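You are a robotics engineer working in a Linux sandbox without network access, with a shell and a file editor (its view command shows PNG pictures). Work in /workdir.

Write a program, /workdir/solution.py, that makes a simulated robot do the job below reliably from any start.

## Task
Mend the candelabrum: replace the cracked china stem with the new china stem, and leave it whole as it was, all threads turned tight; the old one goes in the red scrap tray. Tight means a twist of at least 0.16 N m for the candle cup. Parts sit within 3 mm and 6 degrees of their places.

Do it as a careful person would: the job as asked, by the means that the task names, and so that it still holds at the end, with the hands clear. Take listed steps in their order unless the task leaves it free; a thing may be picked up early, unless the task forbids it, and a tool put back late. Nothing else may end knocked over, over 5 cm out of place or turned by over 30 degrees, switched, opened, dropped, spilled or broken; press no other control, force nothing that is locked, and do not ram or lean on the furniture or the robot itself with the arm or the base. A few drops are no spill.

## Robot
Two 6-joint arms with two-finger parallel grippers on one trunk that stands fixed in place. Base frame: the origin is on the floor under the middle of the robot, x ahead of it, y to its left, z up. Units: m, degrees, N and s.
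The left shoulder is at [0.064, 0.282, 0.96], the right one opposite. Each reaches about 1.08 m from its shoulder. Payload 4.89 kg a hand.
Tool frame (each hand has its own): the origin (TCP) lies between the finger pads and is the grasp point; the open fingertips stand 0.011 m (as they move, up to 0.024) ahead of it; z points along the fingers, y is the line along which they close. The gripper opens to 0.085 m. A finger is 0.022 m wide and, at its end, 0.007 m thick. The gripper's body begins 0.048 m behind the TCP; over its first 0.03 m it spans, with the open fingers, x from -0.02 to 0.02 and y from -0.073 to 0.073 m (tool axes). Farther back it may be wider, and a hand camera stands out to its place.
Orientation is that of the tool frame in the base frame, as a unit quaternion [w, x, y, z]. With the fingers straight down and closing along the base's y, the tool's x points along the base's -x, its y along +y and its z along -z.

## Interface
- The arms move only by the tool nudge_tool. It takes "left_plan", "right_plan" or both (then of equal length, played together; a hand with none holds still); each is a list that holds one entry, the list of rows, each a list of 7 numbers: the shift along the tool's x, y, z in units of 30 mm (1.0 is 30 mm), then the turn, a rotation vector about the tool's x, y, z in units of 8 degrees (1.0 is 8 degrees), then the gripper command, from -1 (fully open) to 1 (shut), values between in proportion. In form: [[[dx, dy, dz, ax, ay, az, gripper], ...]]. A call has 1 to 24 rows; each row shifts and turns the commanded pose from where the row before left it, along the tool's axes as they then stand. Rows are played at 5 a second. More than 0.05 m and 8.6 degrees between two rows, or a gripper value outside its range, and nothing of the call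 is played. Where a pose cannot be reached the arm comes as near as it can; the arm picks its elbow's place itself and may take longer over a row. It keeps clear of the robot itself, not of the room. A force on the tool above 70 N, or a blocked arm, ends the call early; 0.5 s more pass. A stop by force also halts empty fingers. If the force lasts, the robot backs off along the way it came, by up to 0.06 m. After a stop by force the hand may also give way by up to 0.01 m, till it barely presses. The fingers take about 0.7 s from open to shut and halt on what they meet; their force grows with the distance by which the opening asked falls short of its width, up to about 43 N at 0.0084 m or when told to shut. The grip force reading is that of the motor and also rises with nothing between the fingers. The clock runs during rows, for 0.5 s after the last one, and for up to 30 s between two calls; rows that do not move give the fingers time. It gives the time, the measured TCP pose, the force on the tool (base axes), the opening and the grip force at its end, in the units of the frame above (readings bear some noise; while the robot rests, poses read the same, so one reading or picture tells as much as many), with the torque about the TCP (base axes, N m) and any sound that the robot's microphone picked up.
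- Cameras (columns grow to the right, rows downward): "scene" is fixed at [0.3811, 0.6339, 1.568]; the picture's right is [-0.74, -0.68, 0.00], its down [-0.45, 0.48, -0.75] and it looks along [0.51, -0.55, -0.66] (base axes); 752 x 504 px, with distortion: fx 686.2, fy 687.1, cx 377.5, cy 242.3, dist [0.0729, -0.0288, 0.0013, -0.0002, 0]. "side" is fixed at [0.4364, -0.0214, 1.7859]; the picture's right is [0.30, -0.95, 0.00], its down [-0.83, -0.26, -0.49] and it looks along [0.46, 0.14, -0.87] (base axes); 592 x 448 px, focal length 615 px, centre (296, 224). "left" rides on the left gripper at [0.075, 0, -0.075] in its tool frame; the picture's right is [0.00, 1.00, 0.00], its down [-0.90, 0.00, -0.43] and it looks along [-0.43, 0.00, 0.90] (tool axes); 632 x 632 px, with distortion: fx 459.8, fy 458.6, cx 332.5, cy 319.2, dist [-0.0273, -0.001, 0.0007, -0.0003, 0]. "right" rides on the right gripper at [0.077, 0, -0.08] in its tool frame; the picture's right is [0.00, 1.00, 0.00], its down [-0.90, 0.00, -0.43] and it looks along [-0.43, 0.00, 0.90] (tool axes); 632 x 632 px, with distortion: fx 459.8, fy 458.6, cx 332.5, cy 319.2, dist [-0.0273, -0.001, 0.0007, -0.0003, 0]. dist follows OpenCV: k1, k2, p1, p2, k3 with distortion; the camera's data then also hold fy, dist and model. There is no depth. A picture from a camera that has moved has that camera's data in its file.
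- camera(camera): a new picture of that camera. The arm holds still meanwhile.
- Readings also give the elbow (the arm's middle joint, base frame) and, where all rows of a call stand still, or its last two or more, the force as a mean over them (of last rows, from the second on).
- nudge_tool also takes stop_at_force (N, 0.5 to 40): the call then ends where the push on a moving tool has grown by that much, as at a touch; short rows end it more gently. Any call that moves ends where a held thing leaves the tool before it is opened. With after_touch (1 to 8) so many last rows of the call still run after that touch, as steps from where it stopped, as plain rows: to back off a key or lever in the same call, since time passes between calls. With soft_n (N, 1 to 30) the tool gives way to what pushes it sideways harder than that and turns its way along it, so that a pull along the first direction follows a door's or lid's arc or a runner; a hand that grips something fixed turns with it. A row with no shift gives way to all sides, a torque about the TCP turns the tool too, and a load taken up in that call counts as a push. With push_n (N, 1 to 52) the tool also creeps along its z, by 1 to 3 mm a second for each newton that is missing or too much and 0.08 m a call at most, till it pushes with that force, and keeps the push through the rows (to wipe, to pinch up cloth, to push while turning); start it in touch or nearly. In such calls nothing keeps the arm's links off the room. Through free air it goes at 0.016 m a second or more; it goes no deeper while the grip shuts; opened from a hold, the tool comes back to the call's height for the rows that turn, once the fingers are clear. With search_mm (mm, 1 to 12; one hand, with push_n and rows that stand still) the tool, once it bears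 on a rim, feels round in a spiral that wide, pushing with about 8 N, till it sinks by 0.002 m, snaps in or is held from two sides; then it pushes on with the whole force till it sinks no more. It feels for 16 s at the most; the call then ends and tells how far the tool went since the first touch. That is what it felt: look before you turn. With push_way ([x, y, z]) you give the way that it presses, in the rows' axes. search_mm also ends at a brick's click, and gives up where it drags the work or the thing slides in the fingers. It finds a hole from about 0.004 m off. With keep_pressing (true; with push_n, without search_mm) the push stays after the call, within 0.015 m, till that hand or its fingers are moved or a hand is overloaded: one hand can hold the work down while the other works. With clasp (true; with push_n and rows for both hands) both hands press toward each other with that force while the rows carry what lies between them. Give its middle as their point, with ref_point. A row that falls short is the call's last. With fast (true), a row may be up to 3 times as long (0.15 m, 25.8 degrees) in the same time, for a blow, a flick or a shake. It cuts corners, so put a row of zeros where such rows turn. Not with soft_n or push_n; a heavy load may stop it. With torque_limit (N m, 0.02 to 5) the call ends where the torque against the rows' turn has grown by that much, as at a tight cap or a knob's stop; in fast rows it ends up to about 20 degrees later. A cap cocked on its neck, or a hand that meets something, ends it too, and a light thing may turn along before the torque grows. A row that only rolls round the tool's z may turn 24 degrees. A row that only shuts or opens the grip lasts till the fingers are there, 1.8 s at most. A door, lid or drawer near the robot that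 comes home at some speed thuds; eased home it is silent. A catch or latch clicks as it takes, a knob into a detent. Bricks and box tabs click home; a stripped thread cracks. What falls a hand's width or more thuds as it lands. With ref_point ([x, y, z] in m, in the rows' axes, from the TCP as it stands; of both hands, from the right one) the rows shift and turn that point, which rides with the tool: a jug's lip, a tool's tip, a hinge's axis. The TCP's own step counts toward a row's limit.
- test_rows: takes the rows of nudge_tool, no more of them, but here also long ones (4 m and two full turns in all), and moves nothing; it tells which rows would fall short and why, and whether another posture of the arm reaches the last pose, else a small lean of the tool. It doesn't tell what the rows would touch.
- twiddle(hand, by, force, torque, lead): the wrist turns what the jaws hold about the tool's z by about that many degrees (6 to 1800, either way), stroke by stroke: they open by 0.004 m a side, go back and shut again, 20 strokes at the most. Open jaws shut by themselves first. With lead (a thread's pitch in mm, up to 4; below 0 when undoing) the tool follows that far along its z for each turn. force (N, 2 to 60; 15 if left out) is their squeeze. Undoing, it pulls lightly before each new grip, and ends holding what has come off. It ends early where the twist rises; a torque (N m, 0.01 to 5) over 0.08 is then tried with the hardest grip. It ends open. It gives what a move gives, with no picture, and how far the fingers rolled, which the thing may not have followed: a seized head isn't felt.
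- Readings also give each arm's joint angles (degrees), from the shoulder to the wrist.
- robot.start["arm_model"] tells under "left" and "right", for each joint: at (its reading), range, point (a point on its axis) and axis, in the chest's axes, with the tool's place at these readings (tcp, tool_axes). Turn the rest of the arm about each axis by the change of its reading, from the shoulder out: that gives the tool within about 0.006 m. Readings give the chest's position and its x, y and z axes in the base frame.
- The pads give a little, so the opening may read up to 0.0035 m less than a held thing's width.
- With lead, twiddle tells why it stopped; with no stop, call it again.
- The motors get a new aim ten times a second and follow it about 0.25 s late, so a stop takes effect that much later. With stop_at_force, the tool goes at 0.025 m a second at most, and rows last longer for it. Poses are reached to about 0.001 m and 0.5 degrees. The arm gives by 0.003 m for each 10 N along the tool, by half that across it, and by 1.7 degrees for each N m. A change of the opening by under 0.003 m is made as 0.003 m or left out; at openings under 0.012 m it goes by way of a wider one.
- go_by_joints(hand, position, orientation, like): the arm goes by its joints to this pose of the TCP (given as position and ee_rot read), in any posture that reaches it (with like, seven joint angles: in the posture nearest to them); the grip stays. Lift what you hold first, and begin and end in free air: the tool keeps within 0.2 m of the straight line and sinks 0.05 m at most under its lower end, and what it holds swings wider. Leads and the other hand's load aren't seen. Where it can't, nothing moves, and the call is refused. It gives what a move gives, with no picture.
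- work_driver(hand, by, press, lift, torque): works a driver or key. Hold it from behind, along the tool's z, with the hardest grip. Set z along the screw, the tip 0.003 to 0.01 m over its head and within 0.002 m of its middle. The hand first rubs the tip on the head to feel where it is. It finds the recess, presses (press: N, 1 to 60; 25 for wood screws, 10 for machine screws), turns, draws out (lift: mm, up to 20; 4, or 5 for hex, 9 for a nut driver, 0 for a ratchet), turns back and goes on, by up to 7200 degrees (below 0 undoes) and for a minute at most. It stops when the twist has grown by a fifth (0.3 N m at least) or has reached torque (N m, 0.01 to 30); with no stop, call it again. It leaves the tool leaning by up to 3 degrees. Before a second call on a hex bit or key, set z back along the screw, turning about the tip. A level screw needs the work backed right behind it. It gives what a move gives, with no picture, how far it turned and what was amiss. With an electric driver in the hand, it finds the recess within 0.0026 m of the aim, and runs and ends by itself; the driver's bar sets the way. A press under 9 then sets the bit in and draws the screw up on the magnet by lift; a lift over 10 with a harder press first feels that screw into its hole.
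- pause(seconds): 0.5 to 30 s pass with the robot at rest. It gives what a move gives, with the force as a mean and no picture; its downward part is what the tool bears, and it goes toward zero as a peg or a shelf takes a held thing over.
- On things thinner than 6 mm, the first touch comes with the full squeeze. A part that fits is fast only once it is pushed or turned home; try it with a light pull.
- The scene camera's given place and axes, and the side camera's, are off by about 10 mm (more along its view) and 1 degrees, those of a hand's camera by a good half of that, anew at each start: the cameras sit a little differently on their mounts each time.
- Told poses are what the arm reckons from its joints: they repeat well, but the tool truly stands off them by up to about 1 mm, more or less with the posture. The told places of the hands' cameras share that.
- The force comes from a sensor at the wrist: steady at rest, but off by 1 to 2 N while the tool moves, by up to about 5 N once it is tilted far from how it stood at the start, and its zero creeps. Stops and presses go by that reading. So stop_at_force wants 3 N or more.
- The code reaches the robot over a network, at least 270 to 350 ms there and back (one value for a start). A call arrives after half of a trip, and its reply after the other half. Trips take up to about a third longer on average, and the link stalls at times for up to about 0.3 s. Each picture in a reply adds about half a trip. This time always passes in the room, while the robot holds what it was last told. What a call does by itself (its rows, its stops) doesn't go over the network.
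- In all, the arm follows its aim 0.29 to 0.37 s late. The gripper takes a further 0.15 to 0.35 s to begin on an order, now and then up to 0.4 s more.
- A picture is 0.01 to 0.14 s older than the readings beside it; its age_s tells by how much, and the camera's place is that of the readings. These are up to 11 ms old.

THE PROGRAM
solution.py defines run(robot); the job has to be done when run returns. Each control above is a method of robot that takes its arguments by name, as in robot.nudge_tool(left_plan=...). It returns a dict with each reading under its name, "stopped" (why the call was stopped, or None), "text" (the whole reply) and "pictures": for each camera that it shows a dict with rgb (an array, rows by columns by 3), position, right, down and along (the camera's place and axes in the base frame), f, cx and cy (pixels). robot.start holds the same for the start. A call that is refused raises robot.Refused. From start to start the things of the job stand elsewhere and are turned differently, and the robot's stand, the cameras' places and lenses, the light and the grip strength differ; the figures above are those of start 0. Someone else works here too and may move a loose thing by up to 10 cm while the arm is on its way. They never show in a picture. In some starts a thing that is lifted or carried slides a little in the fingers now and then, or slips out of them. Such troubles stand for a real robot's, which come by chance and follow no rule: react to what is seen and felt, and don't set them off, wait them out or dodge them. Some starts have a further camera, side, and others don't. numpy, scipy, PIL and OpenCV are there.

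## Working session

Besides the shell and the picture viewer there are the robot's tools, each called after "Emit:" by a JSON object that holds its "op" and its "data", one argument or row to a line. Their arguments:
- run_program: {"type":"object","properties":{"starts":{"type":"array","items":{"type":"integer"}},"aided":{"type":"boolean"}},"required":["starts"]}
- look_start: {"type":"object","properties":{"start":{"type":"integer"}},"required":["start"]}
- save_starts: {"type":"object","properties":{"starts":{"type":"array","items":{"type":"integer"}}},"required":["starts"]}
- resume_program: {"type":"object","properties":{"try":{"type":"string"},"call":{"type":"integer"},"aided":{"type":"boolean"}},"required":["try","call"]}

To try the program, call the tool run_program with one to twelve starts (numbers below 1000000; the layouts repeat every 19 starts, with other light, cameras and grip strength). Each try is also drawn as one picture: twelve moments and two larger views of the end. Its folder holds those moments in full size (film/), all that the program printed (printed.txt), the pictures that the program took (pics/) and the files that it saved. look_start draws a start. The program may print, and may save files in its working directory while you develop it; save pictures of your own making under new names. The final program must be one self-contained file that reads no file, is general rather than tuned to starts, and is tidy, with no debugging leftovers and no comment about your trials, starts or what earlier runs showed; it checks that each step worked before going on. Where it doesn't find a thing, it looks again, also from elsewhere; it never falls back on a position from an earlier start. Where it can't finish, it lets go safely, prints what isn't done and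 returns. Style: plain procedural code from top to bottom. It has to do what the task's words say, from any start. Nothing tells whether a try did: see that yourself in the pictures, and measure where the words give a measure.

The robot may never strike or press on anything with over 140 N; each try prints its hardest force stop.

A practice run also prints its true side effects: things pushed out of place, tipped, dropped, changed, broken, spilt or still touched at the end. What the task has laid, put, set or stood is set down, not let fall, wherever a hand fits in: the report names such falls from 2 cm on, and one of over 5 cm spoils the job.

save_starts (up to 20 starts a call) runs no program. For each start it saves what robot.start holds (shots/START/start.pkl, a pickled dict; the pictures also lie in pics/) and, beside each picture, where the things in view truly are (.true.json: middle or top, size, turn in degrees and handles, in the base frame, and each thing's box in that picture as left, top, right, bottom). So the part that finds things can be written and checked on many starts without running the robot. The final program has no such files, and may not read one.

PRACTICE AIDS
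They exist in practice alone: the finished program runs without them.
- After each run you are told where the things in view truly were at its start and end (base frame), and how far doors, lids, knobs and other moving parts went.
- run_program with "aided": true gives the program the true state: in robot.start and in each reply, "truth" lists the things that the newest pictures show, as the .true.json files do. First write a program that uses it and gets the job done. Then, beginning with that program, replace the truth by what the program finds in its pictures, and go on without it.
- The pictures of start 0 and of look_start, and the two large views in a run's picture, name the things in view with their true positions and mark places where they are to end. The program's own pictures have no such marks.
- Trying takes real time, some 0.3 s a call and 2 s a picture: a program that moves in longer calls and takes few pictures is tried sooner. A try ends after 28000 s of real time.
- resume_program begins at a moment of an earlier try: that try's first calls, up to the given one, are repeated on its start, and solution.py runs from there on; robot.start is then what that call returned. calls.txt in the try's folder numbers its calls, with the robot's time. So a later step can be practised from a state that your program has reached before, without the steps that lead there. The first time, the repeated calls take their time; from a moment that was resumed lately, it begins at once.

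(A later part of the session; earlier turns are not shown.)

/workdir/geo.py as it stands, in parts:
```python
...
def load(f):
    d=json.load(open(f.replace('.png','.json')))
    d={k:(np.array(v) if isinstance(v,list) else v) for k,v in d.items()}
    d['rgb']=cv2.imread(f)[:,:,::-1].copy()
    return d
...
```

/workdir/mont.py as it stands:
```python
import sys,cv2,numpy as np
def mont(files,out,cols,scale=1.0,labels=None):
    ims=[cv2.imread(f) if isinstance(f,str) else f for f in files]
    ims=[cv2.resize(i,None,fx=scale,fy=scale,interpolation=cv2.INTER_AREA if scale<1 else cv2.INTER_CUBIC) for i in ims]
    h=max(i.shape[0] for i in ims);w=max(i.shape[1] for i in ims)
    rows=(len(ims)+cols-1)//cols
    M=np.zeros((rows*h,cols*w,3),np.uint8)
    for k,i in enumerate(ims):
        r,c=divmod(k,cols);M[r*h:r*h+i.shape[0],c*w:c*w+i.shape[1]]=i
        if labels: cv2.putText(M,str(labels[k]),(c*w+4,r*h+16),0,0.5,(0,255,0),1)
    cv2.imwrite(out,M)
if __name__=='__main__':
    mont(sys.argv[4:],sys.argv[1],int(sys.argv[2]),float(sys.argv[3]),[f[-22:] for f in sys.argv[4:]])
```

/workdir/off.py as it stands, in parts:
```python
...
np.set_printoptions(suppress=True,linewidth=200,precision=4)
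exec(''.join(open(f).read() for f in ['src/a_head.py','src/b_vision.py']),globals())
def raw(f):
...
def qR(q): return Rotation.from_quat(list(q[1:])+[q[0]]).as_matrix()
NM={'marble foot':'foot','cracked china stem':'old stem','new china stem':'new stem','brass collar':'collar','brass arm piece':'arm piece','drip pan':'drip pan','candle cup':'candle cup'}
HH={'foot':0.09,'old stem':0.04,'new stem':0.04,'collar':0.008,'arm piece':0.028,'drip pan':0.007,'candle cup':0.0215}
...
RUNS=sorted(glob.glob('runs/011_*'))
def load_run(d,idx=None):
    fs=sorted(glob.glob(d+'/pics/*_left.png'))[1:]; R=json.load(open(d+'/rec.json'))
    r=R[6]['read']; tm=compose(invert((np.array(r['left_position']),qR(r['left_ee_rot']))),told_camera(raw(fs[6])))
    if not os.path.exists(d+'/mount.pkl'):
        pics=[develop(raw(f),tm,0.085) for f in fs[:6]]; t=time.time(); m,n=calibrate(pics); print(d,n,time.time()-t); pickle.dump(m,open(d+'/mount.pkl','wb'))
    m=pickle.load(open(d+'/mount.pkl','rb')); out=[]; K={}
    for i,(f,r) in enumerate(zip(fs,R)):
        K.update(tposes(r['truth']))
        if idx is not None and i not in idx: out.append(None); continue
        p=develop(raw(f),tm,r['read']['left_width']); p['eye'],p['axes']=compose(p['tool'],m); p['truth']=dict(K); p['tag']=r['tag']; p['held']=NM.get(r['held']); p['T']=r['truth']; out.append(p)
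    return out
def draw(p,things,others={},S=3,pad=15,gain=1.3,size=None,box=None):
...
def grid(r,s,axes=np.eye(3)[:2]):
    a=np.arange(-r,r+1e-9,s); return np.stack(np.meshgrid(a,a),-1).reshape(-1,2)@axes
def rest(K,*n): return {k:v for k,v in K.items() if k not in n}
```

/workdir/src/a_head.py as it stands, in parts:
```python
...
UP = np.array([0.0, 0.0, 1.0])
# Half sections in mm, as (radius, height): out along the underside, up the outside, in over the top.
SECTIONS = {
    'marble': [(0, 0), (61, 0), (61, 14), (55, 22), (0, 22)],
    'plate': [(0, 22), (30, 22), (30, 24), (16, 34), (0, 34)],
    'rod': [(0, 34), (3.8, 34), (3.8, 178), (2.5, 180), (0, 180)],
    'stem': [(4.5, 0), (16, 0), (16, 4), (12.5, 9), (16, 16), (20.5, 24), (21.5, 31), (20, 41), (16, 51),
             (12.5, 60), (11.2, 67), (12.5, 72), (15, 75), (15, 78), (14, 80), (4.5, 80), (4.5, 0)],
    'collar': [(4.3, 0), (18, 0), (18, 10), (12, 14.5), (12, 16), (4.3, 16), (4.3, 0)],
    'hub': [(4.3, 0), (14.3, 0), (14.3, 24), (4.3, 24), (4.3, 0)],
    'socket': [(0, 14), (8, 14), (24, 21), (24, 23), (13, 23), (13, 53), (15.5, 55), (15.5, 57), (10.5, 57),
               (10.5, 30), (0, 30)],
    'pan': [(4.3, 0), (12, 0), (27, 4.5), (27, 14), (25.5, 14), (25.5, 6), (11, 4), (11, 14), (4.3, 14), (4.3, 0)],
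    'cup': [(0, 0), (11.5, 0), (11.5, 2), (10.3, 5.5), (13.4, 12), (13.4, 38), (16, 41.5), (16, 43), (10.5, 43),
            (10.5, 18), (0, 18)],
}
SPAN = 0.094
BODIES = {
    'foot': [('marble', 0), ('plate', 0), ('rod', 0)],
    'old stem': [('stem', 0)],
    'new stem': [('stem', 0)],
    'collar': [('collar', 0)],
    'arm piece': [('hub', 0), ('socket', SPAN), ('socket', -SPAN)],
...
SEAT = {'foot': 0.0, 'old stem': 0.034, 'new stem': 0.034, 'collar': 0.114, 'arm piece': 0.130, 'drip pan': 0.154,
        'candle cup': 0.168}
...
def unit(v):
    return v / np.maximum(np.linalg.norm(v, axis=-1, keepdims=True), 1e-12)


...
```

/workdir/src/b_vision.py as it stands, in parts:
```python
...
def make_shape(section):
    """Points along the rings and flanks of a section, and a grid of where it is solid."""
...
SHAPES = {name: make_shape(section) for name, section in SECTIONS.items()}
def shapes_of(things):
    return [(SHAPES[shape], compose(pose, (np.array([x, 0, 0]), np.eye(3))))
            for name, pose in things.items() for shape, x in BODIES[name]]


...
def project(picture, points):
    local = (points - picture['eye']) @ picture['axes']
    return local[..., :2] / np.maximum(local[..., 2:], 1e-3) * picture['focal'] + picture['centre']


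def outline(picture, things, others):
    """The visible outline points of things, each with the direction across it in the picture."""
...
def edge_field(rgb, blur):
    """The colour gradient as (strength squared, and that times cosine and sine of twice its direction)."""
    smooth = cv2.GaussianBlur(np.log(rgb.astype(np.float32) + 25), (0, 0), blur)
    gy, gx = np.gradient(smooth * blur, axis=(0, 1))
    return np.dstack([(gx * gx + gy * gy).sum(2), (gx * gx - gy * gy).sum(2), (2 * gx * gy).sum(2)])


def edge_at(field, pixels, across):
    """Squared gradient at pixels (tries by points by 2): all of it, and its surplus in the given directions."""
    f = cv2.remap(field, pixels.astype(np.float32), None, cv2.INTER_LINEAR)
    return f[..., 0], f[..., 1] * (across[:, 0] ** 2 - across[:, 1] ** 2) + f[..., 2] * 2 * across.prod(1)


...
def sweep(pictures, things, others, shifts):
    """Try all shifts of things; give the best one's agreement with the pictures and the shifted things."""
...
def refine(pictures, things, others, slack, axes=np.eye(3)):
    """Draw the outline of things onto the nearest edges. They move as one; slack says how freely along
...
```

View /workdir/v/a.png

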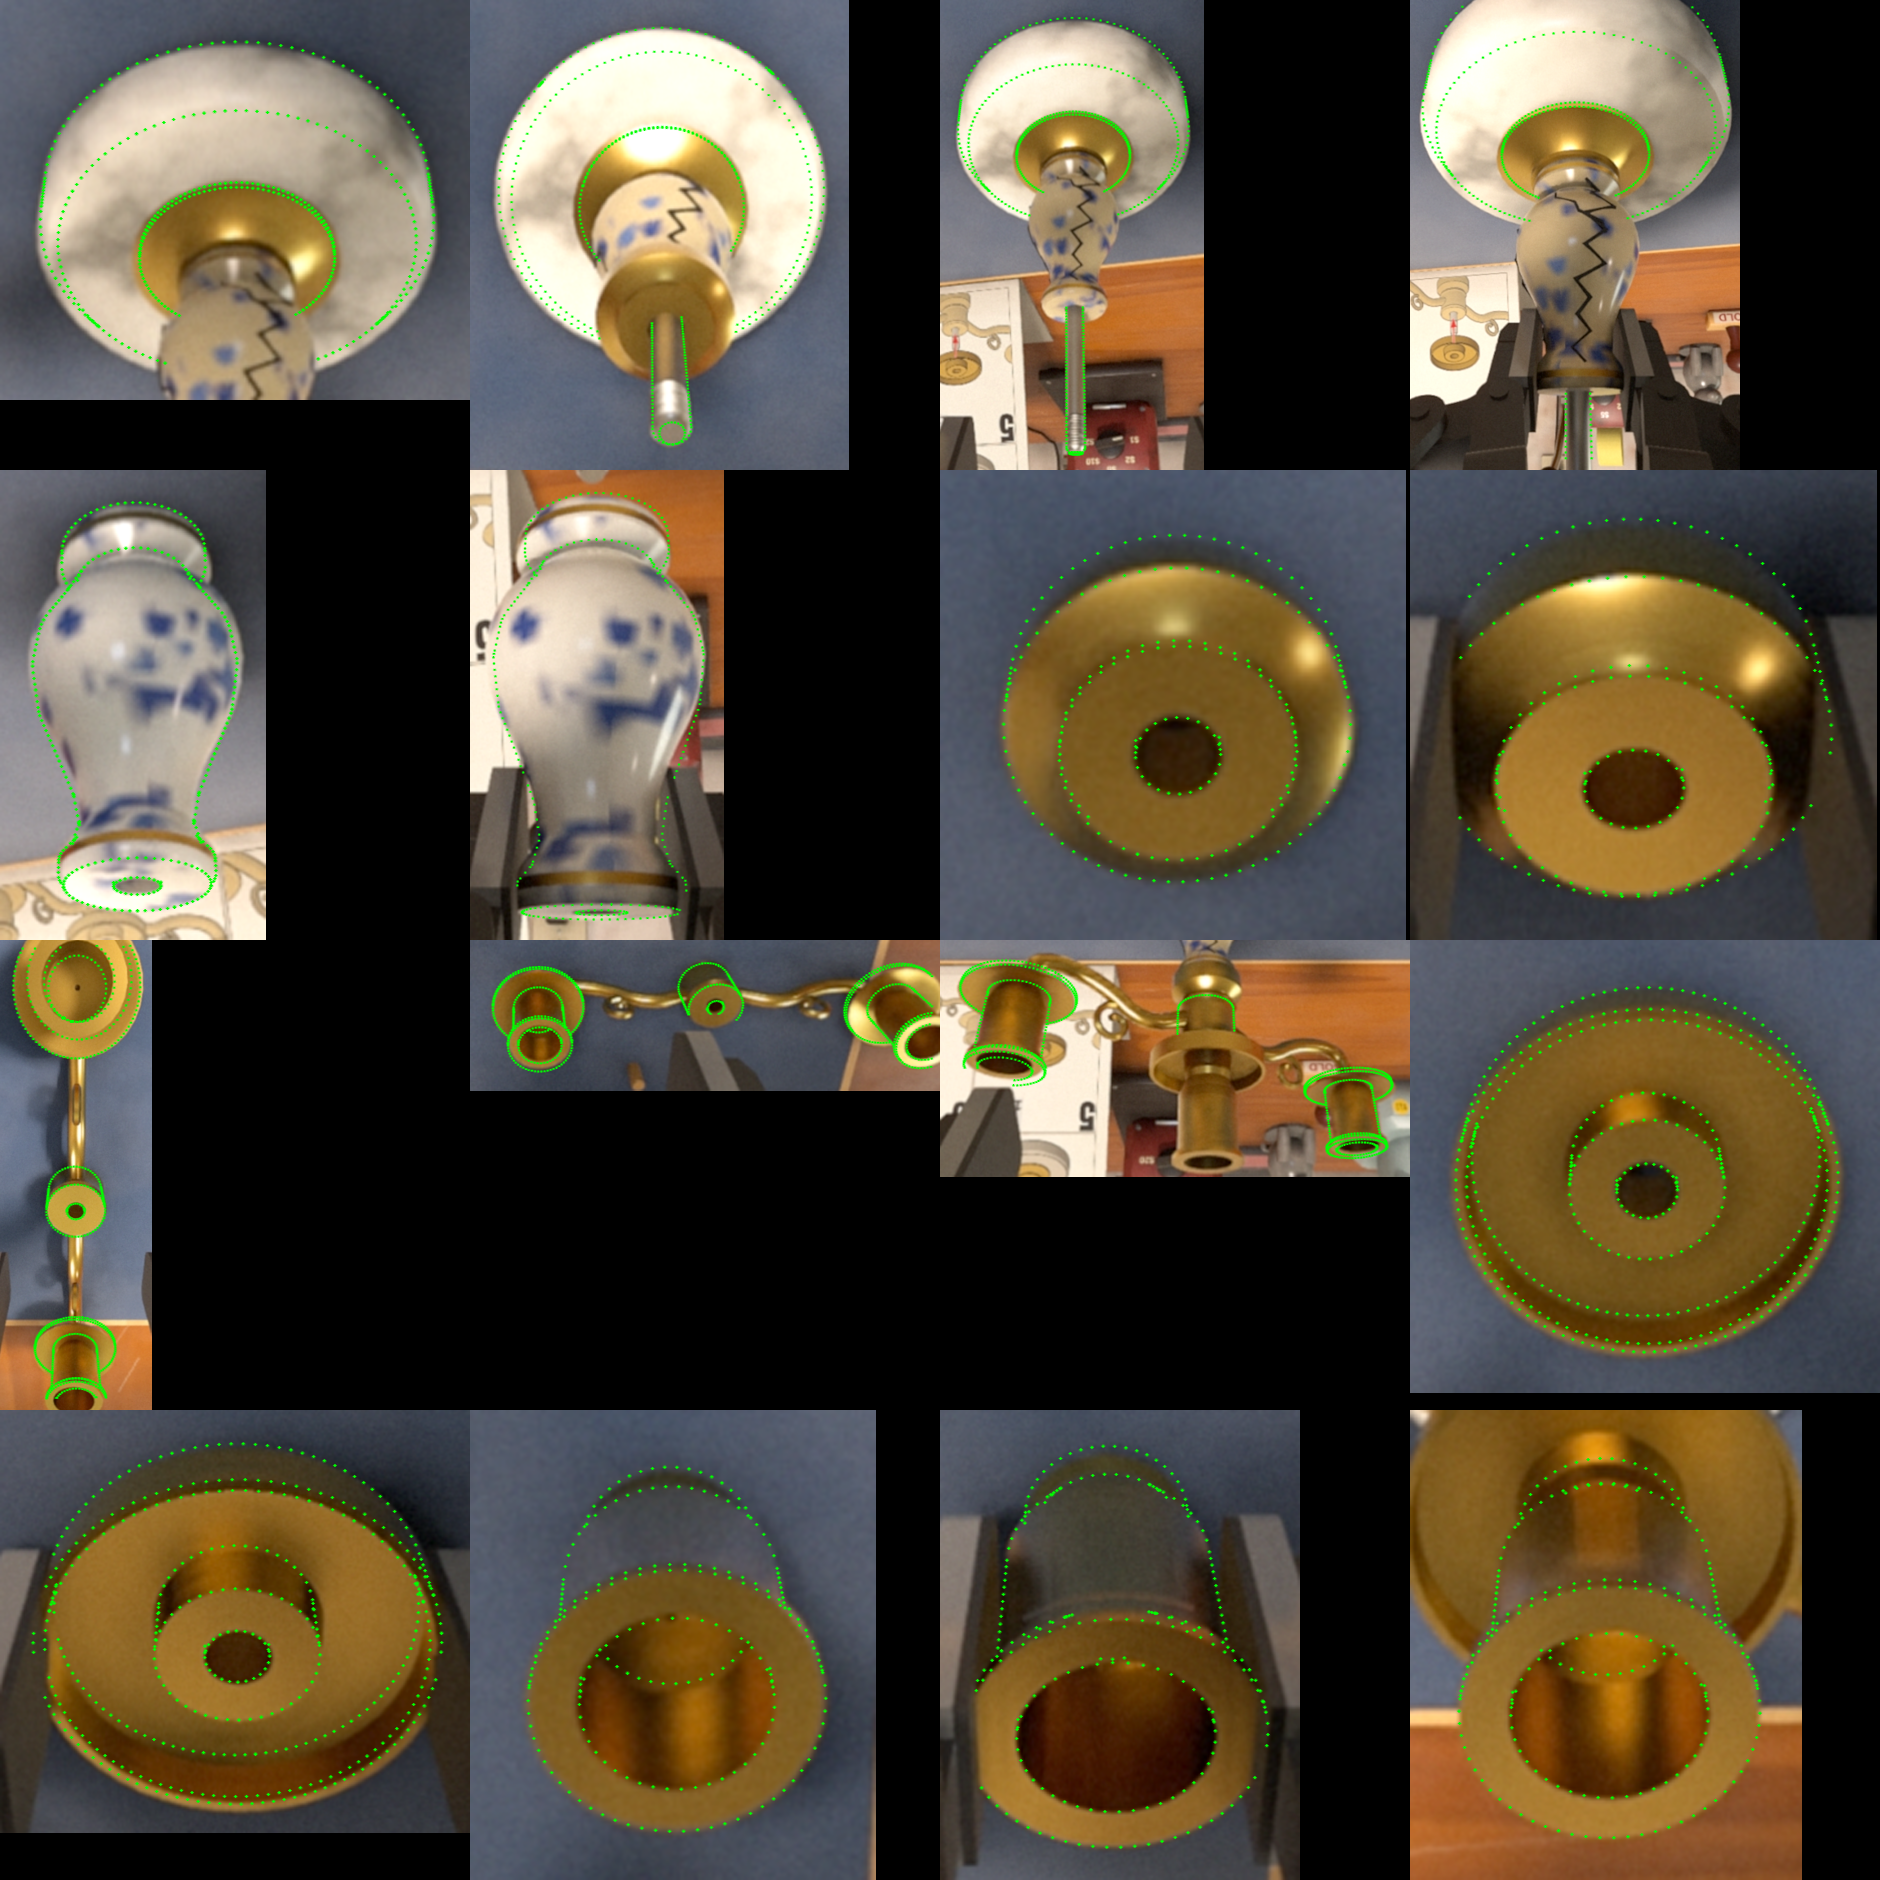

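```bash
cd /workdir && cat > fitprof.py <<'E'
from off import *
SECTIONS.update({
 'marble':[(0,0),(59,0),(61,2),(61,9),(60,13),(58,16.5),(54,19.5),(48,21.3),(31,22),(0,22)],
 'plate':[(0,22),(31,22),(25,27),(16,34),(0,34)],
 'rod':[(0,34),(3.8,34),(3.8,177),(3.3,179),(2,179.8),(0,180)],
 'stem':[(4.5,0),(15,0),(16.5,2),(16.5,5),(13,9),(13,12),(17,17),(20.5,23),(22,30),(21,38),(18.5,46),(15,54),(12.5,61),(11.2,67),(12.5,72),(15,75),(15,78),(14,80),(4.5,80),(4.5,0)],
 'collar':[(4.3,0),(18,0),(18,10),(12,16),(4.3,16),(4.3,0)],
 'pan':[(4.3,0),(12,0),(27.3,4.5),(27.3,14),(26,14),(26,6),(11,4),(11,14),(4.3,14),(4.3,0)],
 'socket':[(0,14),(8,15),(24,22),(24,23),(13.4,23),(13.4,52),(16,55.5),(16,57),(10.5,57),(10.5,30),(0,30)],
})
if os.path.exists('sec.pkl'): SECTIONS.update(pickle.load(open('sec.pkl','rb')))
def rebuild():
    for n in SECTIONS: SHAPES[n]=make_shape(SECTIONS[n])
rebuild()
def params(shape,pose,pts):
    q=(pts-pose[0])@pose[1]; rz=np.c_[np.hypot(q[:,0],q[:,1]),q[:,2]]; p=shape['p']; st=shape['step']
    t=np.clip(((rz[:,None]-p[:-1])*st).sum(-1)/(st**2).sum(-1),0,1); d=np.linalg.norm(rz[:,None]-p[:-1]-t[...,None]*st,axis=-1)
    i=d.argmin(1); e=np.arange(len(i)); return i,t[e,i],d[e,i]<1e-5,unit(q*[1,1,0])@pose[1].T
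ALL=[p for d in RUNS for p in load_run(d) if p]
for p in ALL: p['fit']={}
def usable(p,n):
    if n==p['held'] and p['tag']!='gripped': return False
    if p['tag']=='survey' or p['tag']=='lost': return False
    inv={v:k for k,v in NM.items()}
    return inv[n] in p['T'] and p['T'][inv[n]]['tilt']<3
FIXZ={'stem':[0,1,18,19,20],'collar':[0,4,5],'pan':[0,1,9],'cup':[0,1],'marble':[0,1],'hub':[0,1,4],'rod':[0,1],'plate':[0,3,4]}
for names in (['foot'],['old stem','new stem'],['collar'],['arm piece'],['drip pan'],['candle cup']):
    shp=sorted({s for s,_ in BODIES[names[0]]}); off=dict(zip(shp,np.cumsum([0]+[2*len(SECTIONS[s]) for s in shp]))); N=sum(2*len(SECTIONS[s]) for s in shp)+1
    x0=np.r_[np.concatenate([np.ravel(SECTIONS[s]) for s in shp]),BODIES['arm piece'][1][1]*1e3].astype(float); x=x0.copy()
    sg=np.full(N,1.0)
    for s in shp:
        for i,(r,z) in enumerate(SECTIONS[s]):
            if r==0: sg[off[s]+2*i]=1e-4
            if i in FIXZ.get(s,[]): sg[off[s]+2*i+1]=1e-4
    for it,reach in enumerate((1.5,1.2,1,0.7,0.5,0.5)):
        H=np.diag(1/sg**2); g=-(x-x0)/sg**2; sc=[]
        for p in ALL:
            for n in names:
                if not usable(p,n): continue
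                K=p['truth']; o=rest(K,n); dist=np.linalg.norm(K[n][0]-p['eye'])
                if dist>(0.45 if n=='foot' else 0.33): continue
                th=p['fit'].get(n)
                if th is None:
                    if len(outline(p,{n:K[n]},o)[0])<100: continue
                    _,th=sweep([p],{n:K[n]},o,grid(0.003,0.0005))
                arm=n=='arm piece'
                s,th=refine([p],th,o,[2,2,0.01,1.0*arm*(K[n][0][2]<0.8),0,2*arm],th[n][1]); p['fit'][n]=th
                if s<0.45: continue
                sc.append(s)
                pts,ac=outline(p,th,o); px=project(p,pts); pm=460e-3/dist; R=max(2,reach*pm)
                offs=np.arange(-R,R+.01,0.2); wh,su=edge_at(p['fine'],px+offs[:,None,None]*ac,ac); st=np.sqrt(np.maximum(su,0))
                pk=(st[1:-1]>=st[:-2])&(st[1:-1]>st[2:]); ra=pk*st[1:-1]/(1+(offs[1:-1,None]/R*2)**2); b=ra.argmax(0)+1; e=np.arange(len(b))
                ce=np.maximum(st-0.8*st[b,e],0)*(np.abs(offs[:,None]-offs[b])<1.1); gap=(ce*offs[:,None]).sum(0)/(ce.sum(0)+1e-9)
                w=(ra.max(0)>0)*(np.maximum(su,0)/(wh+0.04**2))[b,e]**2/(1+(gap/(0.5*R))**2)*0.05
                J=np.zeros((len(pts),N)); D=lambda m:((project(p,pts+1e-5*m)-px)*ac).sum(1)*100
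                for (s_,ox),(shape,pose) in zip(BODIES[n],shapes_of(th)):
                    i,t,on,rad=params(shape,pose,pts); dr=D(rad)*on; dz=D(pose[1][:,2])*on
                    for k,ww in ((i,1-t),(i+1,t)): J[e,off[s_]+2*k]+=dr*ww; J[e,off[s_]+2*k+1]+=dz*ww
                    J[:,-1]+=np.sign(ox)*D(pose[1][:,0])*on
                B=np.c_[D(np.array([1.,0,0])),D(np.array([0,1.,0])),D(UP)]
                Hb=np.linalg.inv(B.T*w@B+np.diag([0.3,0.3,10])); Hc=J.T*w@B
                H+=J.T*w@J-Hc@Hb@Hc.T; g+=J.T@(w*gap)-Hc@Hb@(B.T@(w*gap))
        x+=np.linalg.solve(H,g)
        for s in shp:
            q=x[off[s]:off[s]+2*len(SECTIONS[s])].reshape(-1,2).copy(); q[np.abs(q)<1e-2]=0
            if q[0,0]>0: q[0,0]=q[-1,0]=q[-2,0]
            SECTIONS[s]=[tuple(v) for v in q]
        if 'socket' in shp: BODIES['arm piece']=[('hub',0),('socket',x[-1]/1e3),('socket',-x[-1]/1e3)]
        rebuild(); print(names,it,len(sc),np.round(np.mean(sc),3),flush=True)
    sd=np.sqrt(np.diag(np.linalg.inv(H)))
    for s in shp: print(s,[(round(float(a),1),round(float(b),1)) for a,b in SECTIONS[s]]); print('   sd',np.round(sd[off[s]:off[s]+2*len(SECTIONS[s])],1))
    print('span',x[-1])
pickle.dump(SECTIONS,open('sec.pkl','wb'))
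E
free -g | head -2; time python3 fitprof.py
```

```text
               total        used        free      shared  buff/cache   available
Mem:               3           0           3           0           0           3bash:  2478 Killed                     python3 fitprof.py

real	1m12.488s
user	0m22.346s
sys	0m26.032s
```

```bash
cd /workdir && python3 - <<'E'
s=open('off.py').read()
s=s.replace("def load_run(d,idx=None):","""CACHE={}
class Lazy(dict):
    def __missing__(s,k):
        if k not in ('fine','coarse'): raise KeyError(k)
        key=(s['file'],k)
        if key not in CACHE:
            if len(CACHE)>120: CACHE.pop(next(iter(CACHE)))
            CACHE[key]=edge_field(s['rgb'],1.0 if k=='fine' else 2.0)
        return CACHE[key]
def load_run(d,idx=None):""").replace("p['T']=r['truth']; out.append(p)","p['T']=r['truth']; p['file']=f; del p['fine'],p['coarse']; out.append(Lazy(p))")
open('off.py','w').write(s)
E
time python3 fitprof.py
```

```text
['foot'] 0 183 0.712
['foot'] 1 188 0.728
['foot'] 2 188 0.755
['foot'] 3 190 0.762
['foot'] 4 190 0.77
['foot'] 5 190 0.789
marble [(0.0, 0.0), (59.0, 0.0), (61.6, 0.6), (62.1, 13.9), (61.3, 13.8), (59.1, 17.1), (53.9, 19.3), (48.0, 21.3), (31.0, 22.0), (0.0, 22.0)]
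   sd [0.  0.  1.  0.  0.1 0.3 0.1 0.3 0.7 0.9 0.7 0.8 1.  0.9 1.  1.  1.  1.  0.  1. ]
plate [(0.0, 22.0), (32.1, 22.6), (25.0, 27.0), (15.7, 34.0), (0.0, 34.0)]
   sd [0.  0.  0.  0.2 0.9 0.8 0.8 0.  0.  0. ]
rod [(0.0, 34.0), (3.5, 34.0), (4.0, 176.5), (2.8, 178.9), (1.9, 179.2), (0.0, 179.6)]
   sd [0.  0.  0.1 0.  0.  0.4 0.3 0.4 0.9 0.4 0.  0.6]
span 94.0
['old stem', 'new stem'] 0 78 0.679
['old stem', 'new stem'] 1 96 0.702
['old stem', 'new stem'] 2 99 0.703
['old stem', 'new stem'] 3 98 0.711
['old stem', 'new stem'] 4 97 0.721
['old stem', 'new stem'] 5 99 0.715
stem [(4.3, 0.0), (15.1, 0.0), (16.1, 0.7), (17.0, 5.5), (13.3, 9.2), (13.6, 11.8), (18.1, 16.8), (21.4, 22.3), (22.7, 29.6), (21.3, 37.8), (17.9, 45.6), (13.8, 53.5), (11.7, 60.7), (11.0, 67.0), (13.1, 71.7), (15.0, 74.9), (14.9, 78.0), (14.2, 80.0), (4.3, 80.0), (4.3, 0.0)]
   sd [1.  0.  0.7 0.  0.1 0.2 0.1 0.2 0.3 0.4 0.6 0.7 0.5 0.7 0.2 0.4 0.1 0.4 0.2 0.6 0.4 0.9 0.3 0.8 0.2 0.9 0.2 0.5 0.4 0.8 0.2 0.4 0.2 0.8 0.1 0.1 0.1 0.  1.  0. ]
span 94.0
['collar'] 0 58 0.77
['collar'] 1 58 0.781
['collar'] 2 58 0.782
['collar'] 3 58 0.783
['collar'] 4 58 0.784
['collar'] 5 58 0.784
collar [(4.4, 0.0), (17.4, 0.0), (17.9, 10.0), (12.0, 16.2), (4.4, 16.0), (4.4, 0.0)]
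   sd [1.  0.  0.1 0.4 0.  0.2 0.  0.2 0.1 0.  0.7 0. ]
span 94.0
['arm piece'] 0 129 0.624
['arm piece'] 1 131 0.683
['arm piece'] 2 132 0.726
['arm piece'] 3 135 0.746
['arm piece'] 4 135 0.758
['arm piece'] 5 135 0.765
hub [(4.4, 0.0), (14.8, 0.0), (14.1, 22.9), (4.4, 22.8), (4.4, 0.0)]
   sd [1.  0.  0.1 0.  0.  0.1 0.1 0.2 0.9 0. ]
socket [(0.0, 14.0), (7.5, 16.0), (22.7, 24.1), (23.9, 25.5), (12.4, 22.9), (12.5, 50.9), (14.9, 55.2), (14.9, 56.0), (10.6, 56.1), (10.6, 31.0), (0.0, 30.0)]
   sd [0.  1.  0.9 0.7 0.4 0.4 0.  0.1 0.1 0.3 0.1 0.3 0.1 0.3 0.  0.1 0.  0.1 0.1 0.6 0.  1. ]
span 94.16446656977236
['drip pan'] 0 143 0.853
['drip pan'] 1 143 0.858
['drip pan'] 2 143 0.856
['drip pan'] 3 143 0.854
['drip pan'] 4 143 0.852
['drip pan'] 5 143 0.851
pan [(4.3, 0.0), (12.0, 0.0), (27.2, 5.0), (27.5, 14.1), (25.9, 14.0), (25.4, 7.5), (11.9, 5.7), (11.0, 13.5), (4.3, 13.6), (4.3, 0.0)]
   sd [1.  0.  1.  0.  0.1 0.2 0.  0.2 0.  0.2 0.1 0.2 0.  0.2 0.  0.2 0.  0.2 0.6 0. ]
span 94.16446656977236
['candle cup'] 0 82 0.764
['candle cup'] 1 82 0.776
['candle cup'] 2 82 0.777
['candle cup'] 3 82 0.772
['candle cup'] 4 82 0.766
['candle cup'] 5 82 0.763
cup [(0.0, 0.0), (10.8, 0.0), (11.7, 1.9), (11.1, 5.3), (13.5, 11.6), (13.7, 38.3), (15.6, 41.7), (16.0, 42.4), (10.6, 42.5), (11.0, 18.7), (0.0, 18.0)]
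   sd [0.  0.  0.2 0.  0.2 0.6 0.3 0.9 0.1 0.5 0.2 0.4 0.5 0.9 0.  0.2 0.  0.2 0.3 0.6 0.  1. ]
span 94.16446656977236
real	4m0.635s
user	3m36.850s
sys	0m24.285s
```

```bash
cd /workdir && python3 - <<'E'
s=open('src/a_head.py').read()
a=s.index("SECTIONS = {"); b=s.index("SPAN =")
s=s[:a]+"""SECTIONS = {
    'marble': [(0, 0), (61.5, 0), (62, 3), (62, 12), (61, 15), (58.5, 17.5), (54, 19.5), (48, 21.3), (32, 22.5), (0, 22.5)],
    'plate': [(0, 22.5), (32, 22.5), (25, 27), (16, 34), (0, 34)],
    'rod': [(0, 34), (3.6, 34), (4, 177), (3.2, 178.8), (1.9, 179.7), (0, 180)],
    'stem': [(4.3, 0), (16.2, 0), (17, 5.5), (13.3, 9.2), (13.6, 11.8), (18.1, 16.8), (21.4, 22.3), (22.7, 29.6),
             (21.3, 37.8), (17.9, 45.6), (13.8, 53.5), (11.7, 60.7), (11, 67), (13.1, 71.7), (15, 75), (14.9, 78),
             (14.2, 80), (4.3, 80), (4.3, 0)],
    'collar': [(4.3, 0), (17.7, 0), (18, 10), (12, 16.2), (4.3, 16.2), (4.3, 0)],
    'hub': [(4.3, 0), (14.7, 0), (14.1, 23.4), (4.3, 23.4), (4.3, 0)],
    'socket': [(0, 14), (7.5, 16), (24, 25), (24, 26), (12.4, 23.4), (12.5, 51.4), (15, 55.6), (15, 56.5),
               (10.6, 56.5), (10.6, 31.5), (0, 31.5)],
    'pan': [(4.3, 0), (12, 0), (27.3, 5), (27.5, 14.2), (25.9, 14.2), (25.4, 7.6), (11.9, 5.9), (11, 13.8),
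            (4.3, 13.8), (4.3, 0)],
    'cup': [(0, 0), (11, 0), (11.7, 2), (11.1, 5.3), (13.5, 11.8), (13.7, 38.5), (16, 42), (16, 42.8), (10.6, 42.8),
            (11, 19), (0, 19)],
}
"""+s[b:]
open('src/a_head.py','w').write(s)
E
cat > t2.py <<'E'
from off import *
STACK=['foot','old stem','new stem','collar','arm piece','drip pan','candle cup']
for d in RUNS:
    P=load_run(d); out=[]
    for i,p in enumerate(P):
        K=p['truth']; f=K['foot'][0]
        if p['tag'] in('survey','lost') or np.hypot(*(p['tool'][0]-f)[:2])>0.2 or 'marble foot' not in p['T']: continue
        on={n:(f+SEAT[n]*UP,K[n][1]) for n in STACK if n!='arm piece' and n!=p['held'] and np.linalg.norm(K[n][0]-f-SEAT[n]*UP)<0.003}
        if 'foot' not in on: continue
        o=rest(K,*on)
        s,th=sweep([p],on,o,grid(0.004,0.0005)); s,th=refine([p],th,o,[3,3,0.01,0,0,0]); s2,th2=refine([p],th,o,[3,3,3,0,0,0])
        if s>0.5: out.append(np.r_[i,s,(th['foot'][0]-f)[:2]*1e3,(th2['foot'][0]-f)*1e3])
    out=np.array(out); print(d,len(out),'mean',out.mean(0)[1:].round(2),'sd',out.std(0)[1:].round(2))
    if d in RUNS[:2]: print(out.round(2))
E
python3 t2.py
```

```text
runs/011_start0 29 mean [ 0.76  1.03 -0.73  1.16 -0.72 -0.32] sd [0.09 0.86 0.51 0.75 0.67 1.19]
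[[ 3.    0.79  0.37 -0.9   0.96 -1.57 -1.91]
 [ 4.    0.75  1.18 -0.73  2.26 -0.67 -0.81]
 [ 5.    0.74  0.3  -0.72  0.71 -0.18 -1.18]
 [ 6.    0.79  0.25 -0.76  0.55 -0.75 -0.62]
 [ 7.    0.82  0.37 -0.37  0.17 -0.2  -0.73]
 [10.    0.79  0.38 -0.31  0.48 -0.12 -0.45]
 [11.    0.7   0.92  0.04  0.88 -0.01  0.15]
 [13.    0.78  1.14 -1.68  1.72 -2.52 -2.05]
 [14.    0.74  0.9  -0.18  0.98 -0.01 -1.02]
 [15.    0.6   0.62  0.08  0.61  0.05  0.04]
 [18.    0.82  0.72 -0.64  0.93 -0.66 -0.79]
 [19.    0.86  0.92 -0.65  0.75 -0.65  3.65]
 [20.    0.94  2.06 -1.55  2.01 -1.5   0.08]
 [21.    0.8   1.07 -1.16  1.4  -1.43 -1.1 ]
 [22.    0.7   1.5  -0.84  2.08 -0.92 -0.87]
 [23.    0.6   1.5  -0.65  1.62 -0.67 -0.19]
 [24.    0.81  3.49 -1.19  2.79 -1.09  1.03]
 [30.    0.81  3.31 -1.02  2.34 -0.88  1.47]
 [31.    0.75  1.78 -0.81  1.98 -0.83 -0.29]
 [32.    0.92  1.6  -1.52  1.56 -1.47  0.07]
 [34.    0.81  0.99 -0.45  0.84 -0.46  2.28]
 [35.    0.84  0.71 -0.6   0.82 -0.63 -0.52]
 [38.    0.58  0.29 -0.4   0.53  0.02 -1.93]
 [39.    0.77  0.68 -0.22  0.77 -0.07 -0.8 ]
 [40.    0.52  2.06 -2.14  2.23 -2.31 -0.25]
 [42.    0.72  0.81 -0.29  0.95 -0.04 -0.98]
 [43.    0.78 -0.18 -0.45 -0.17 -0.43 -0.04]
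 [46.    0.83 -0.06 -0.22 -0.17 -0.13 -0.38]
 [47.    0.8   0.22 -0.85  1.13 -0.84 -1.19]]
runs/011_start1 25 mean [ 0.76  0.94  0.26  1.2   0.23 -0.29] sd [0.08 0.98 0.41 0.92 0.54 1.29]
[[ 3.    0.8  -0.06  0.43  0.7  -0.49 -2.36]
 [ 4.    0.79  0.8   0.33  2.43  0.37 -0.95]
 [ 5.    0.78  0.33  0.42  0.67  0.8  -0.91]
 [ 6.    0.79  0.    0.77  0.16  0.77 -0.35]
 [ 7.    0.8   0.33  0.62  0.27  0.69 -0.28]
 [10.    0.79  0.36  0.28  0.4   0.34 -0.16]
 [11.    0.7   0.63  0.47  0.67  0.53 -0.12]
 [14.    0.75  0.39  0.36  0.5   0.53 -1.15]
 [15.    0.63  0.66  0.81  0.69  0.89 -0.22]
 [18.    0.85 -0.03  0.34  0.44  0.28 -1.09]
 [19.    0.86  0.77  0.27  0.81  0.28  3.5 ]
 [21.    0.83  0.93 -0.92  1.3  -1.53 -1.4 ]
 [22.    0.72  1.55 -0.14  2.69 -0.29 -1.92]
 [23.    0.57  1.87  0.02  2.24 -0.07 -0.76]
 [24.    0.8   3.83 -0.44  3.26 -0.34  0.9 ]
 [30.    0.67  3.76 -0.26  3.16 -0.15  1.02]
 [31.    0.72  1.89 -0.04  2.62 -0.16 -1.22]
 [34.    0.8   0.8   0.01  0.84 -0.03  2.32]
 [35.    0.85  0.73  0.62  1.08  0.64 -1.33]
 [38.    0.61  0.87  0.72  0.92  0.79 -0.46]
 [39.    0.72  1.04  0.71  1.04  0.67  1.11]
 [42.    0.73  0.74  0.67  0.72  0.61  0.59]
 [43.    0.78  0.4   0.2   0.41  0.23 -0.06]
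 [46.    0.82  0.71  0.47  0.63  0.58 -0.39]
 [47.    0.84  0.13 -0.16  1.44 -0.21 -1.62]]
runs/011_start12 26 mean [ 0.75 -0.11  0.03  0.28  0.1  -0.52] sd [0.08 1.05 0.52 1.13 0.58 1.45]
runs/011_start17 28 mean [ 0.75  0.2  -0.16  0.72 -0.2  -1.61] sd [0.08 1.25 0.91 1.18 1.11 1.52]
runs/011_start3 24 mean [ 0.74  0.62 -0.62  0.8  -0.65  0.31] sd [0.08 0.85 0.39 0.73 0.43 1.78]
runs/011_start4 25 mean [ 0.75 -0.03 -0.56  0.13 -0.61  0.13] sd [0.07 0.85 0.4  0.85 0.5  1.48]
runs/011_start5 24 mean [ 0.73  0.38 -0.44  0.49 -0.41 -0.06] sd [0.09 0.99 0.61 0.76 0.64 0.99]
runs/011_start6 14 mean [ 0.72 -0.42 -0.22 -0.02 -0.2  -0.98] sd [0.08 0.83 0.56 0.78 0.63 1.78]
```

```bash
cd /workdir && python3 - <<'E'
s=open('src/b_vision.py').read()
a=s.index("    smooth = cv2.GaussianBlur(np.log"); b=s.index("    return np.dstack")
s=s[:a]+"""    rgb = rgb.astype(np.float32)
    light = cv2.blur(cv2.blur(rgb.mean(2), (21, 21)), (21, 21))[..., None] + 25
    gy, gx = np.gradient(cv2.GaussianBlur(rgb, (0, 0), blur), axis=(0, 1)) * (blur / light)
"""+s[b:]
open('src/b_vision.py','w').write(s)
s=open('fitprof.py').read()
a=s.index("SECTIONS.update({"); b=s.index("def rebuild")
s=s[:a]+"SECTIONS['marble']=[(0,0),(60.5,0),(61,3),(61,12),(60,15),(57.5,17.5),(54,19.5),(48,21.3),(32,22.5),(0,22.5)]\n"+s[b:]
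s=s.replace("'stem':[0,1,18,19,20]","'stem':[0,1,16,17,18]").replace("'plate':[0,3,4]","'plate':[3,4]").replace("(1.5,1.2,1,0.7,0.5,0.5)","(1.5,1,0.6,0.5)")
s=s.replace("if n==p['held'] and p['tag']!='gripped': return False","if n==p['held']: return False")
open('fitprof.py','w').write(s)
E
time python3 fitprof.py | grep -v sd
cat > t3.py <<'E'
from off import *
SECTIONS.update(pickle.load(open('sec.pkl','rb')))
for n in SECTIONS: SHAPES[n]=make_shape(SECTIONS[n])
P=load_run(RUNS[0],[3,4,19,22,24,30]); ims=[]
for i in [3,4,19,22,24,30]:
    p=P[i]; K=p['truth']; n='foot'; K[n]=(K[n][0]+[0.0005,-0.0006,0],K[n][1])
    ims.append(draw(p,{n:K[n]},rest(K,n),size=620,gain=1.0))
mont(ims,'v/a.png',3)
E
python3 t3.py
```

```text
['foot'] 0 188 0.775
['foot'] 1 188 0.795
['foot'] 2 190 0.788
['foot'] 3 190 0.767
marble [(0.0, 0.0), (61.2, 0.0), (61.6, 2.7), (61.8, 15.4), (60.0, 15.3), (57.5, 17.5), (54.0, 19.5), (48.0, 21.3), (32.0, 22.5), (0.0, 22.5)]
plate [(0.0, 22.5), (32.2, 22.7), (25.2, 27.3), (15.7, 34.0), (0.0, 34.0)]
rod [(0.0, 34.0), (3.6, 34.0), (4.0, 176.6), (3.0, 178.7), (1.8, 179.2), (0.0, 179.6)]
span 94.0
['old stem', 'new stem'] 0 68 0.722
['old stem', 'new stem'] 1 68 0.726
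['old stem', 'new stem'] 2 67 0.729
['old stem', 'new stem'] 3 68 0.729
stem [(4.4, 0.0), (15.5, 0.0), (17.0, 5.8), (13.4, 9.1), (13.6, 12.0), (18.5, 17.0), (21.4, 22.4), (22.6, 29.6), (21.4, 37.7), (17.9, 45.5), (13.8, 53.5), (11.6, 60.6), (11.1, 66.9), (13.3, 71.7), (15.0, 74.7), (14.8, 78.0), (14.1, 80.0), (4.4, 80.0), (4.4, 0.0)]
span 94.0
['collar'] 0 36 0.768
['collar'] 1 36 0.77
['collar'] 2 36 0.771
['collar'] 3 36 0.77
collar [(4.4, 0.0), (16.9, -1.0), (17.9, 10.3), (11.9, 16.5), (4.4, 16.2), (4.4, 0.0)]
span 94.0
['arm piece'] 0 122 0.77
['arm piece'] 1 122 0.776
['arm piece'] 2 122 0.773
['arm piece'] 3 122 0.771
hub [(4.4, 0.0), (14.7, 0.0), (14.1, 23.2), (4.4, 23.1), (4.4, 0.0)]
socket [(0.0, 14.0), (7.3, 16.4), (23.4, 25.7), (23.9, 26.3), (12.0, 23.0), (12.5, 51.6), (14.9, 56.3), (14.9, 56.4), (10.6, 56.5), (10.8, 32.5), (0.0, 31.5)]
span 93.96777282546877
['drip pan'] 0 128 0.825
['drip pan'] 1 128 0.826
['drip pan'] 2 128 0.826
['drip pan'] 3 128 0.826
pan [(4.4, 0.0), (12.0, 0.0), (27.1, 5.1), (27.5, 14.1), (25.9, 14.1), (25.3, 7.7), (11.9, 5.9), (11.0, 13.6), (4.4, 13.7), (4.4, 0.0)]
span 93.96777282546877
['candle cup'] 0 72 0.762
['candle cup'] 1 72 0.778
['candle cup'] 2 72 0.758
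['candle cup'] 3 72 0.773
cup [(0.0, 0.0), (10.9, 0.0), (11.8, 2.0), (11.1, 5.3), (13.4, 11.6), (13.8, 38.3), (16.0, 42.5), (16.0, 42.4), (10.6, 42.5), (10.7, 19.5), (0.0, 19.0)]
span 93.96777282546877
real	3m2.472s
user	2m52.800s
sys	0m10.628s
```

View /workdir/v/a.png

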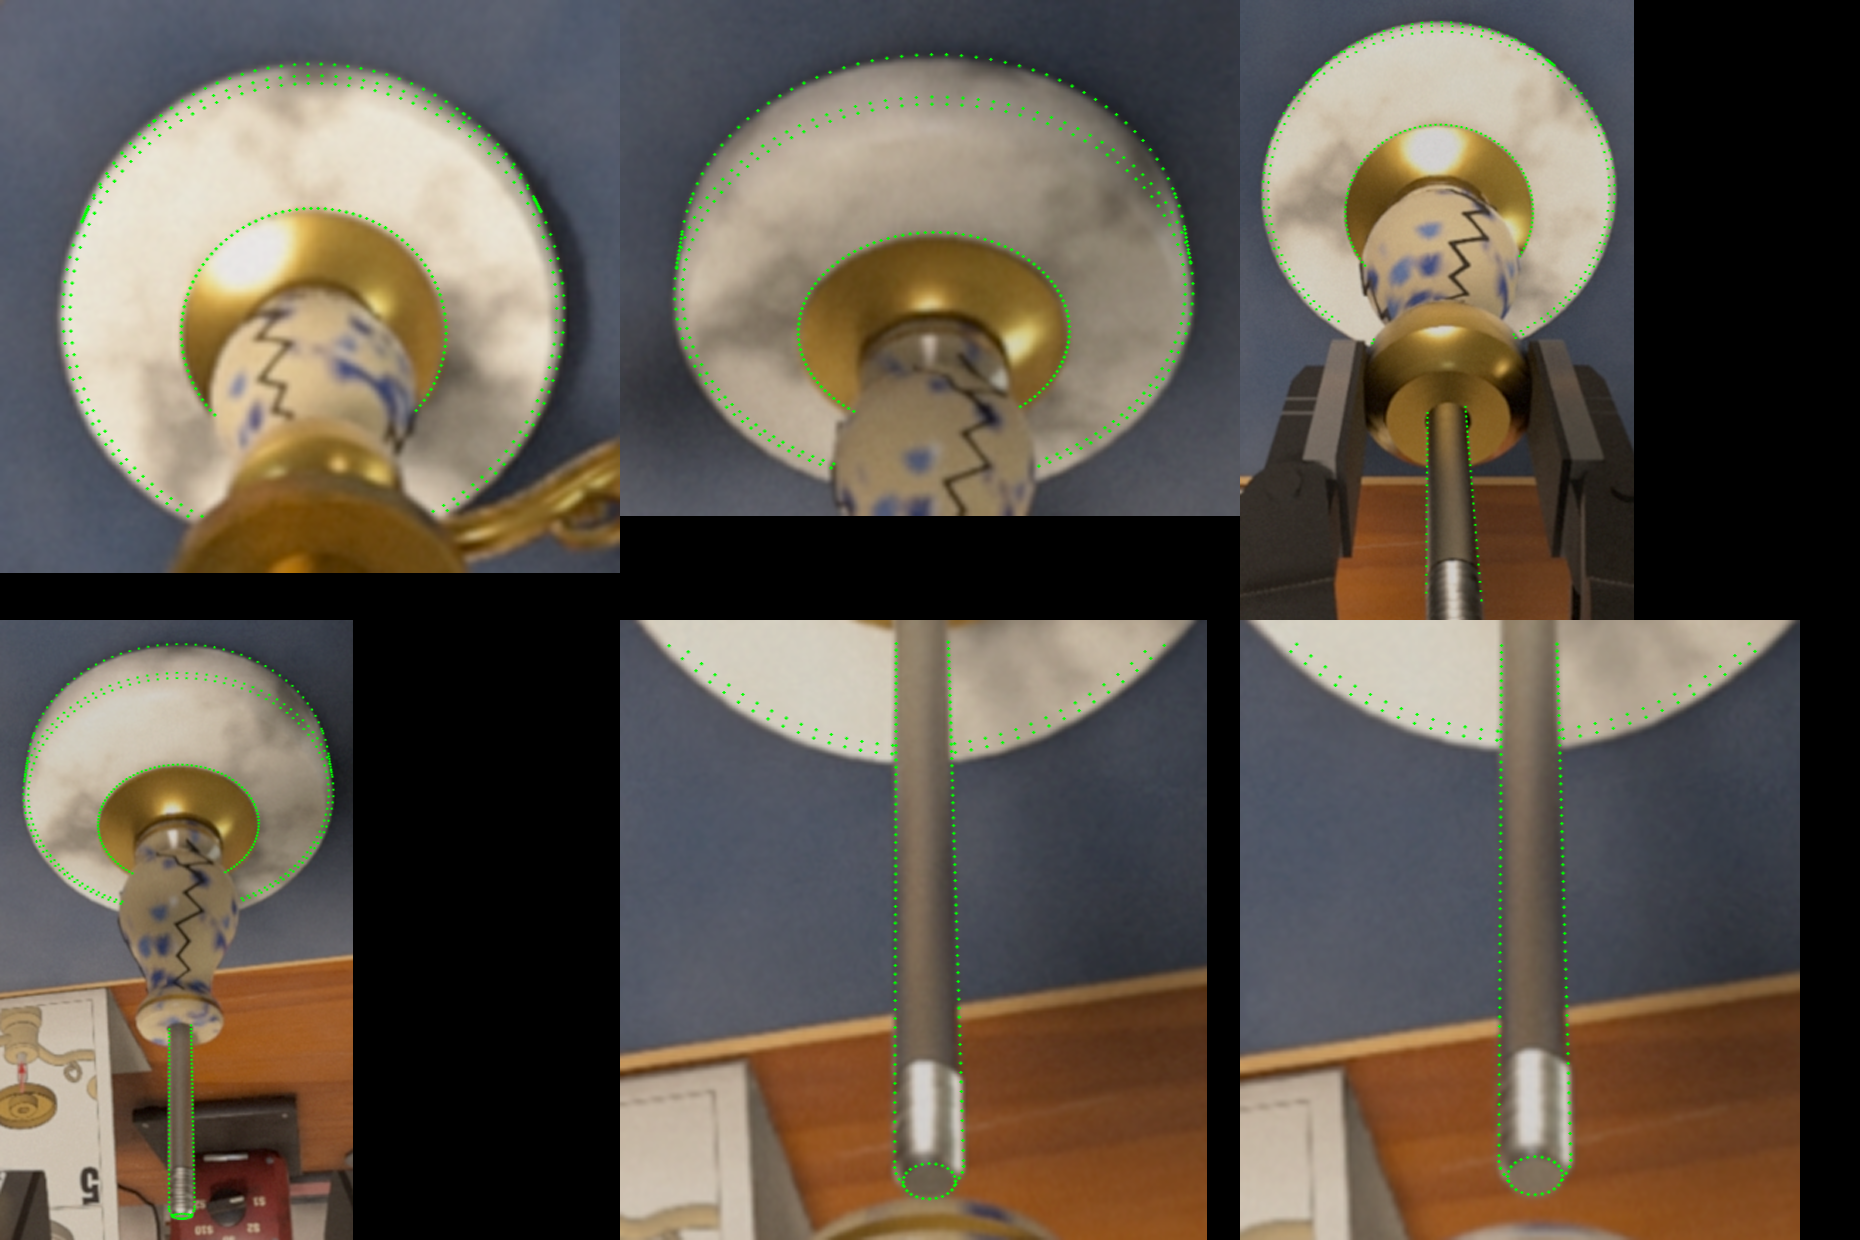

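```bash
cd /workdir && python3 - <<'E'
s=open('fitprof.py').read()
s=s.replace("SECTIONS['marble']=[(0,0),(60.5,0),(61,3),(61,12),(60,15),(57.5,17.5),(54,19.5),(48,21.3),(32,22.5),(0,22.5)]","SECTIONS['marble']=[(0,0),(60.5,0),(61.7,4),(61.7,15),(60,19),(56.5,21.7),(50,22.6),(0,22.6)]")
s=s.replace("(['foot'],['old stem','new stem'],['collar'],['arm piece'],['drip pan'],['candle cup'])","(['foot'],)")
open('fitprof.py','w').write(s)
E
python3 fitprof.py
```

```text
['foot'] 0 188 0.832
['foot'] 1 188 0.843
['foot'] 2 188 0.834
['foot'] 3 188 0.835
marble [(0.0, 0.0), (60.8, 0.0), (61.4, 3.1), (61.4, 17.4), (60.1, 20.5), (57.2, 22.8), (50.0, 22.6), (0.0, 22.6)]
   sd [0.  0.  0.2 0.  0.1 0.7 0.1 0.3 0.2 0.4 0.7 0.5 1.  1.  0.  1. ]
plate [(0.0, 22.5), (32.1, 23.3), (25.3, 27.5), (15.7, 34.0), (0.0, 34.0)]
   sd [0.  1.  0.  0.2 0.9 0.8 0.8 0.  0.  0. ]
rod [(0.0, 34.0), (3.6, 34.0), (3.9, 177.0), (3.0, 178.9), (1.8, 179.3), (0.0, 179.7)]
   sd [0.  0.  0.1 0.  0.  0.3 0.1 0.1 1.  0.4 0.  0.6]
span 94.0
```

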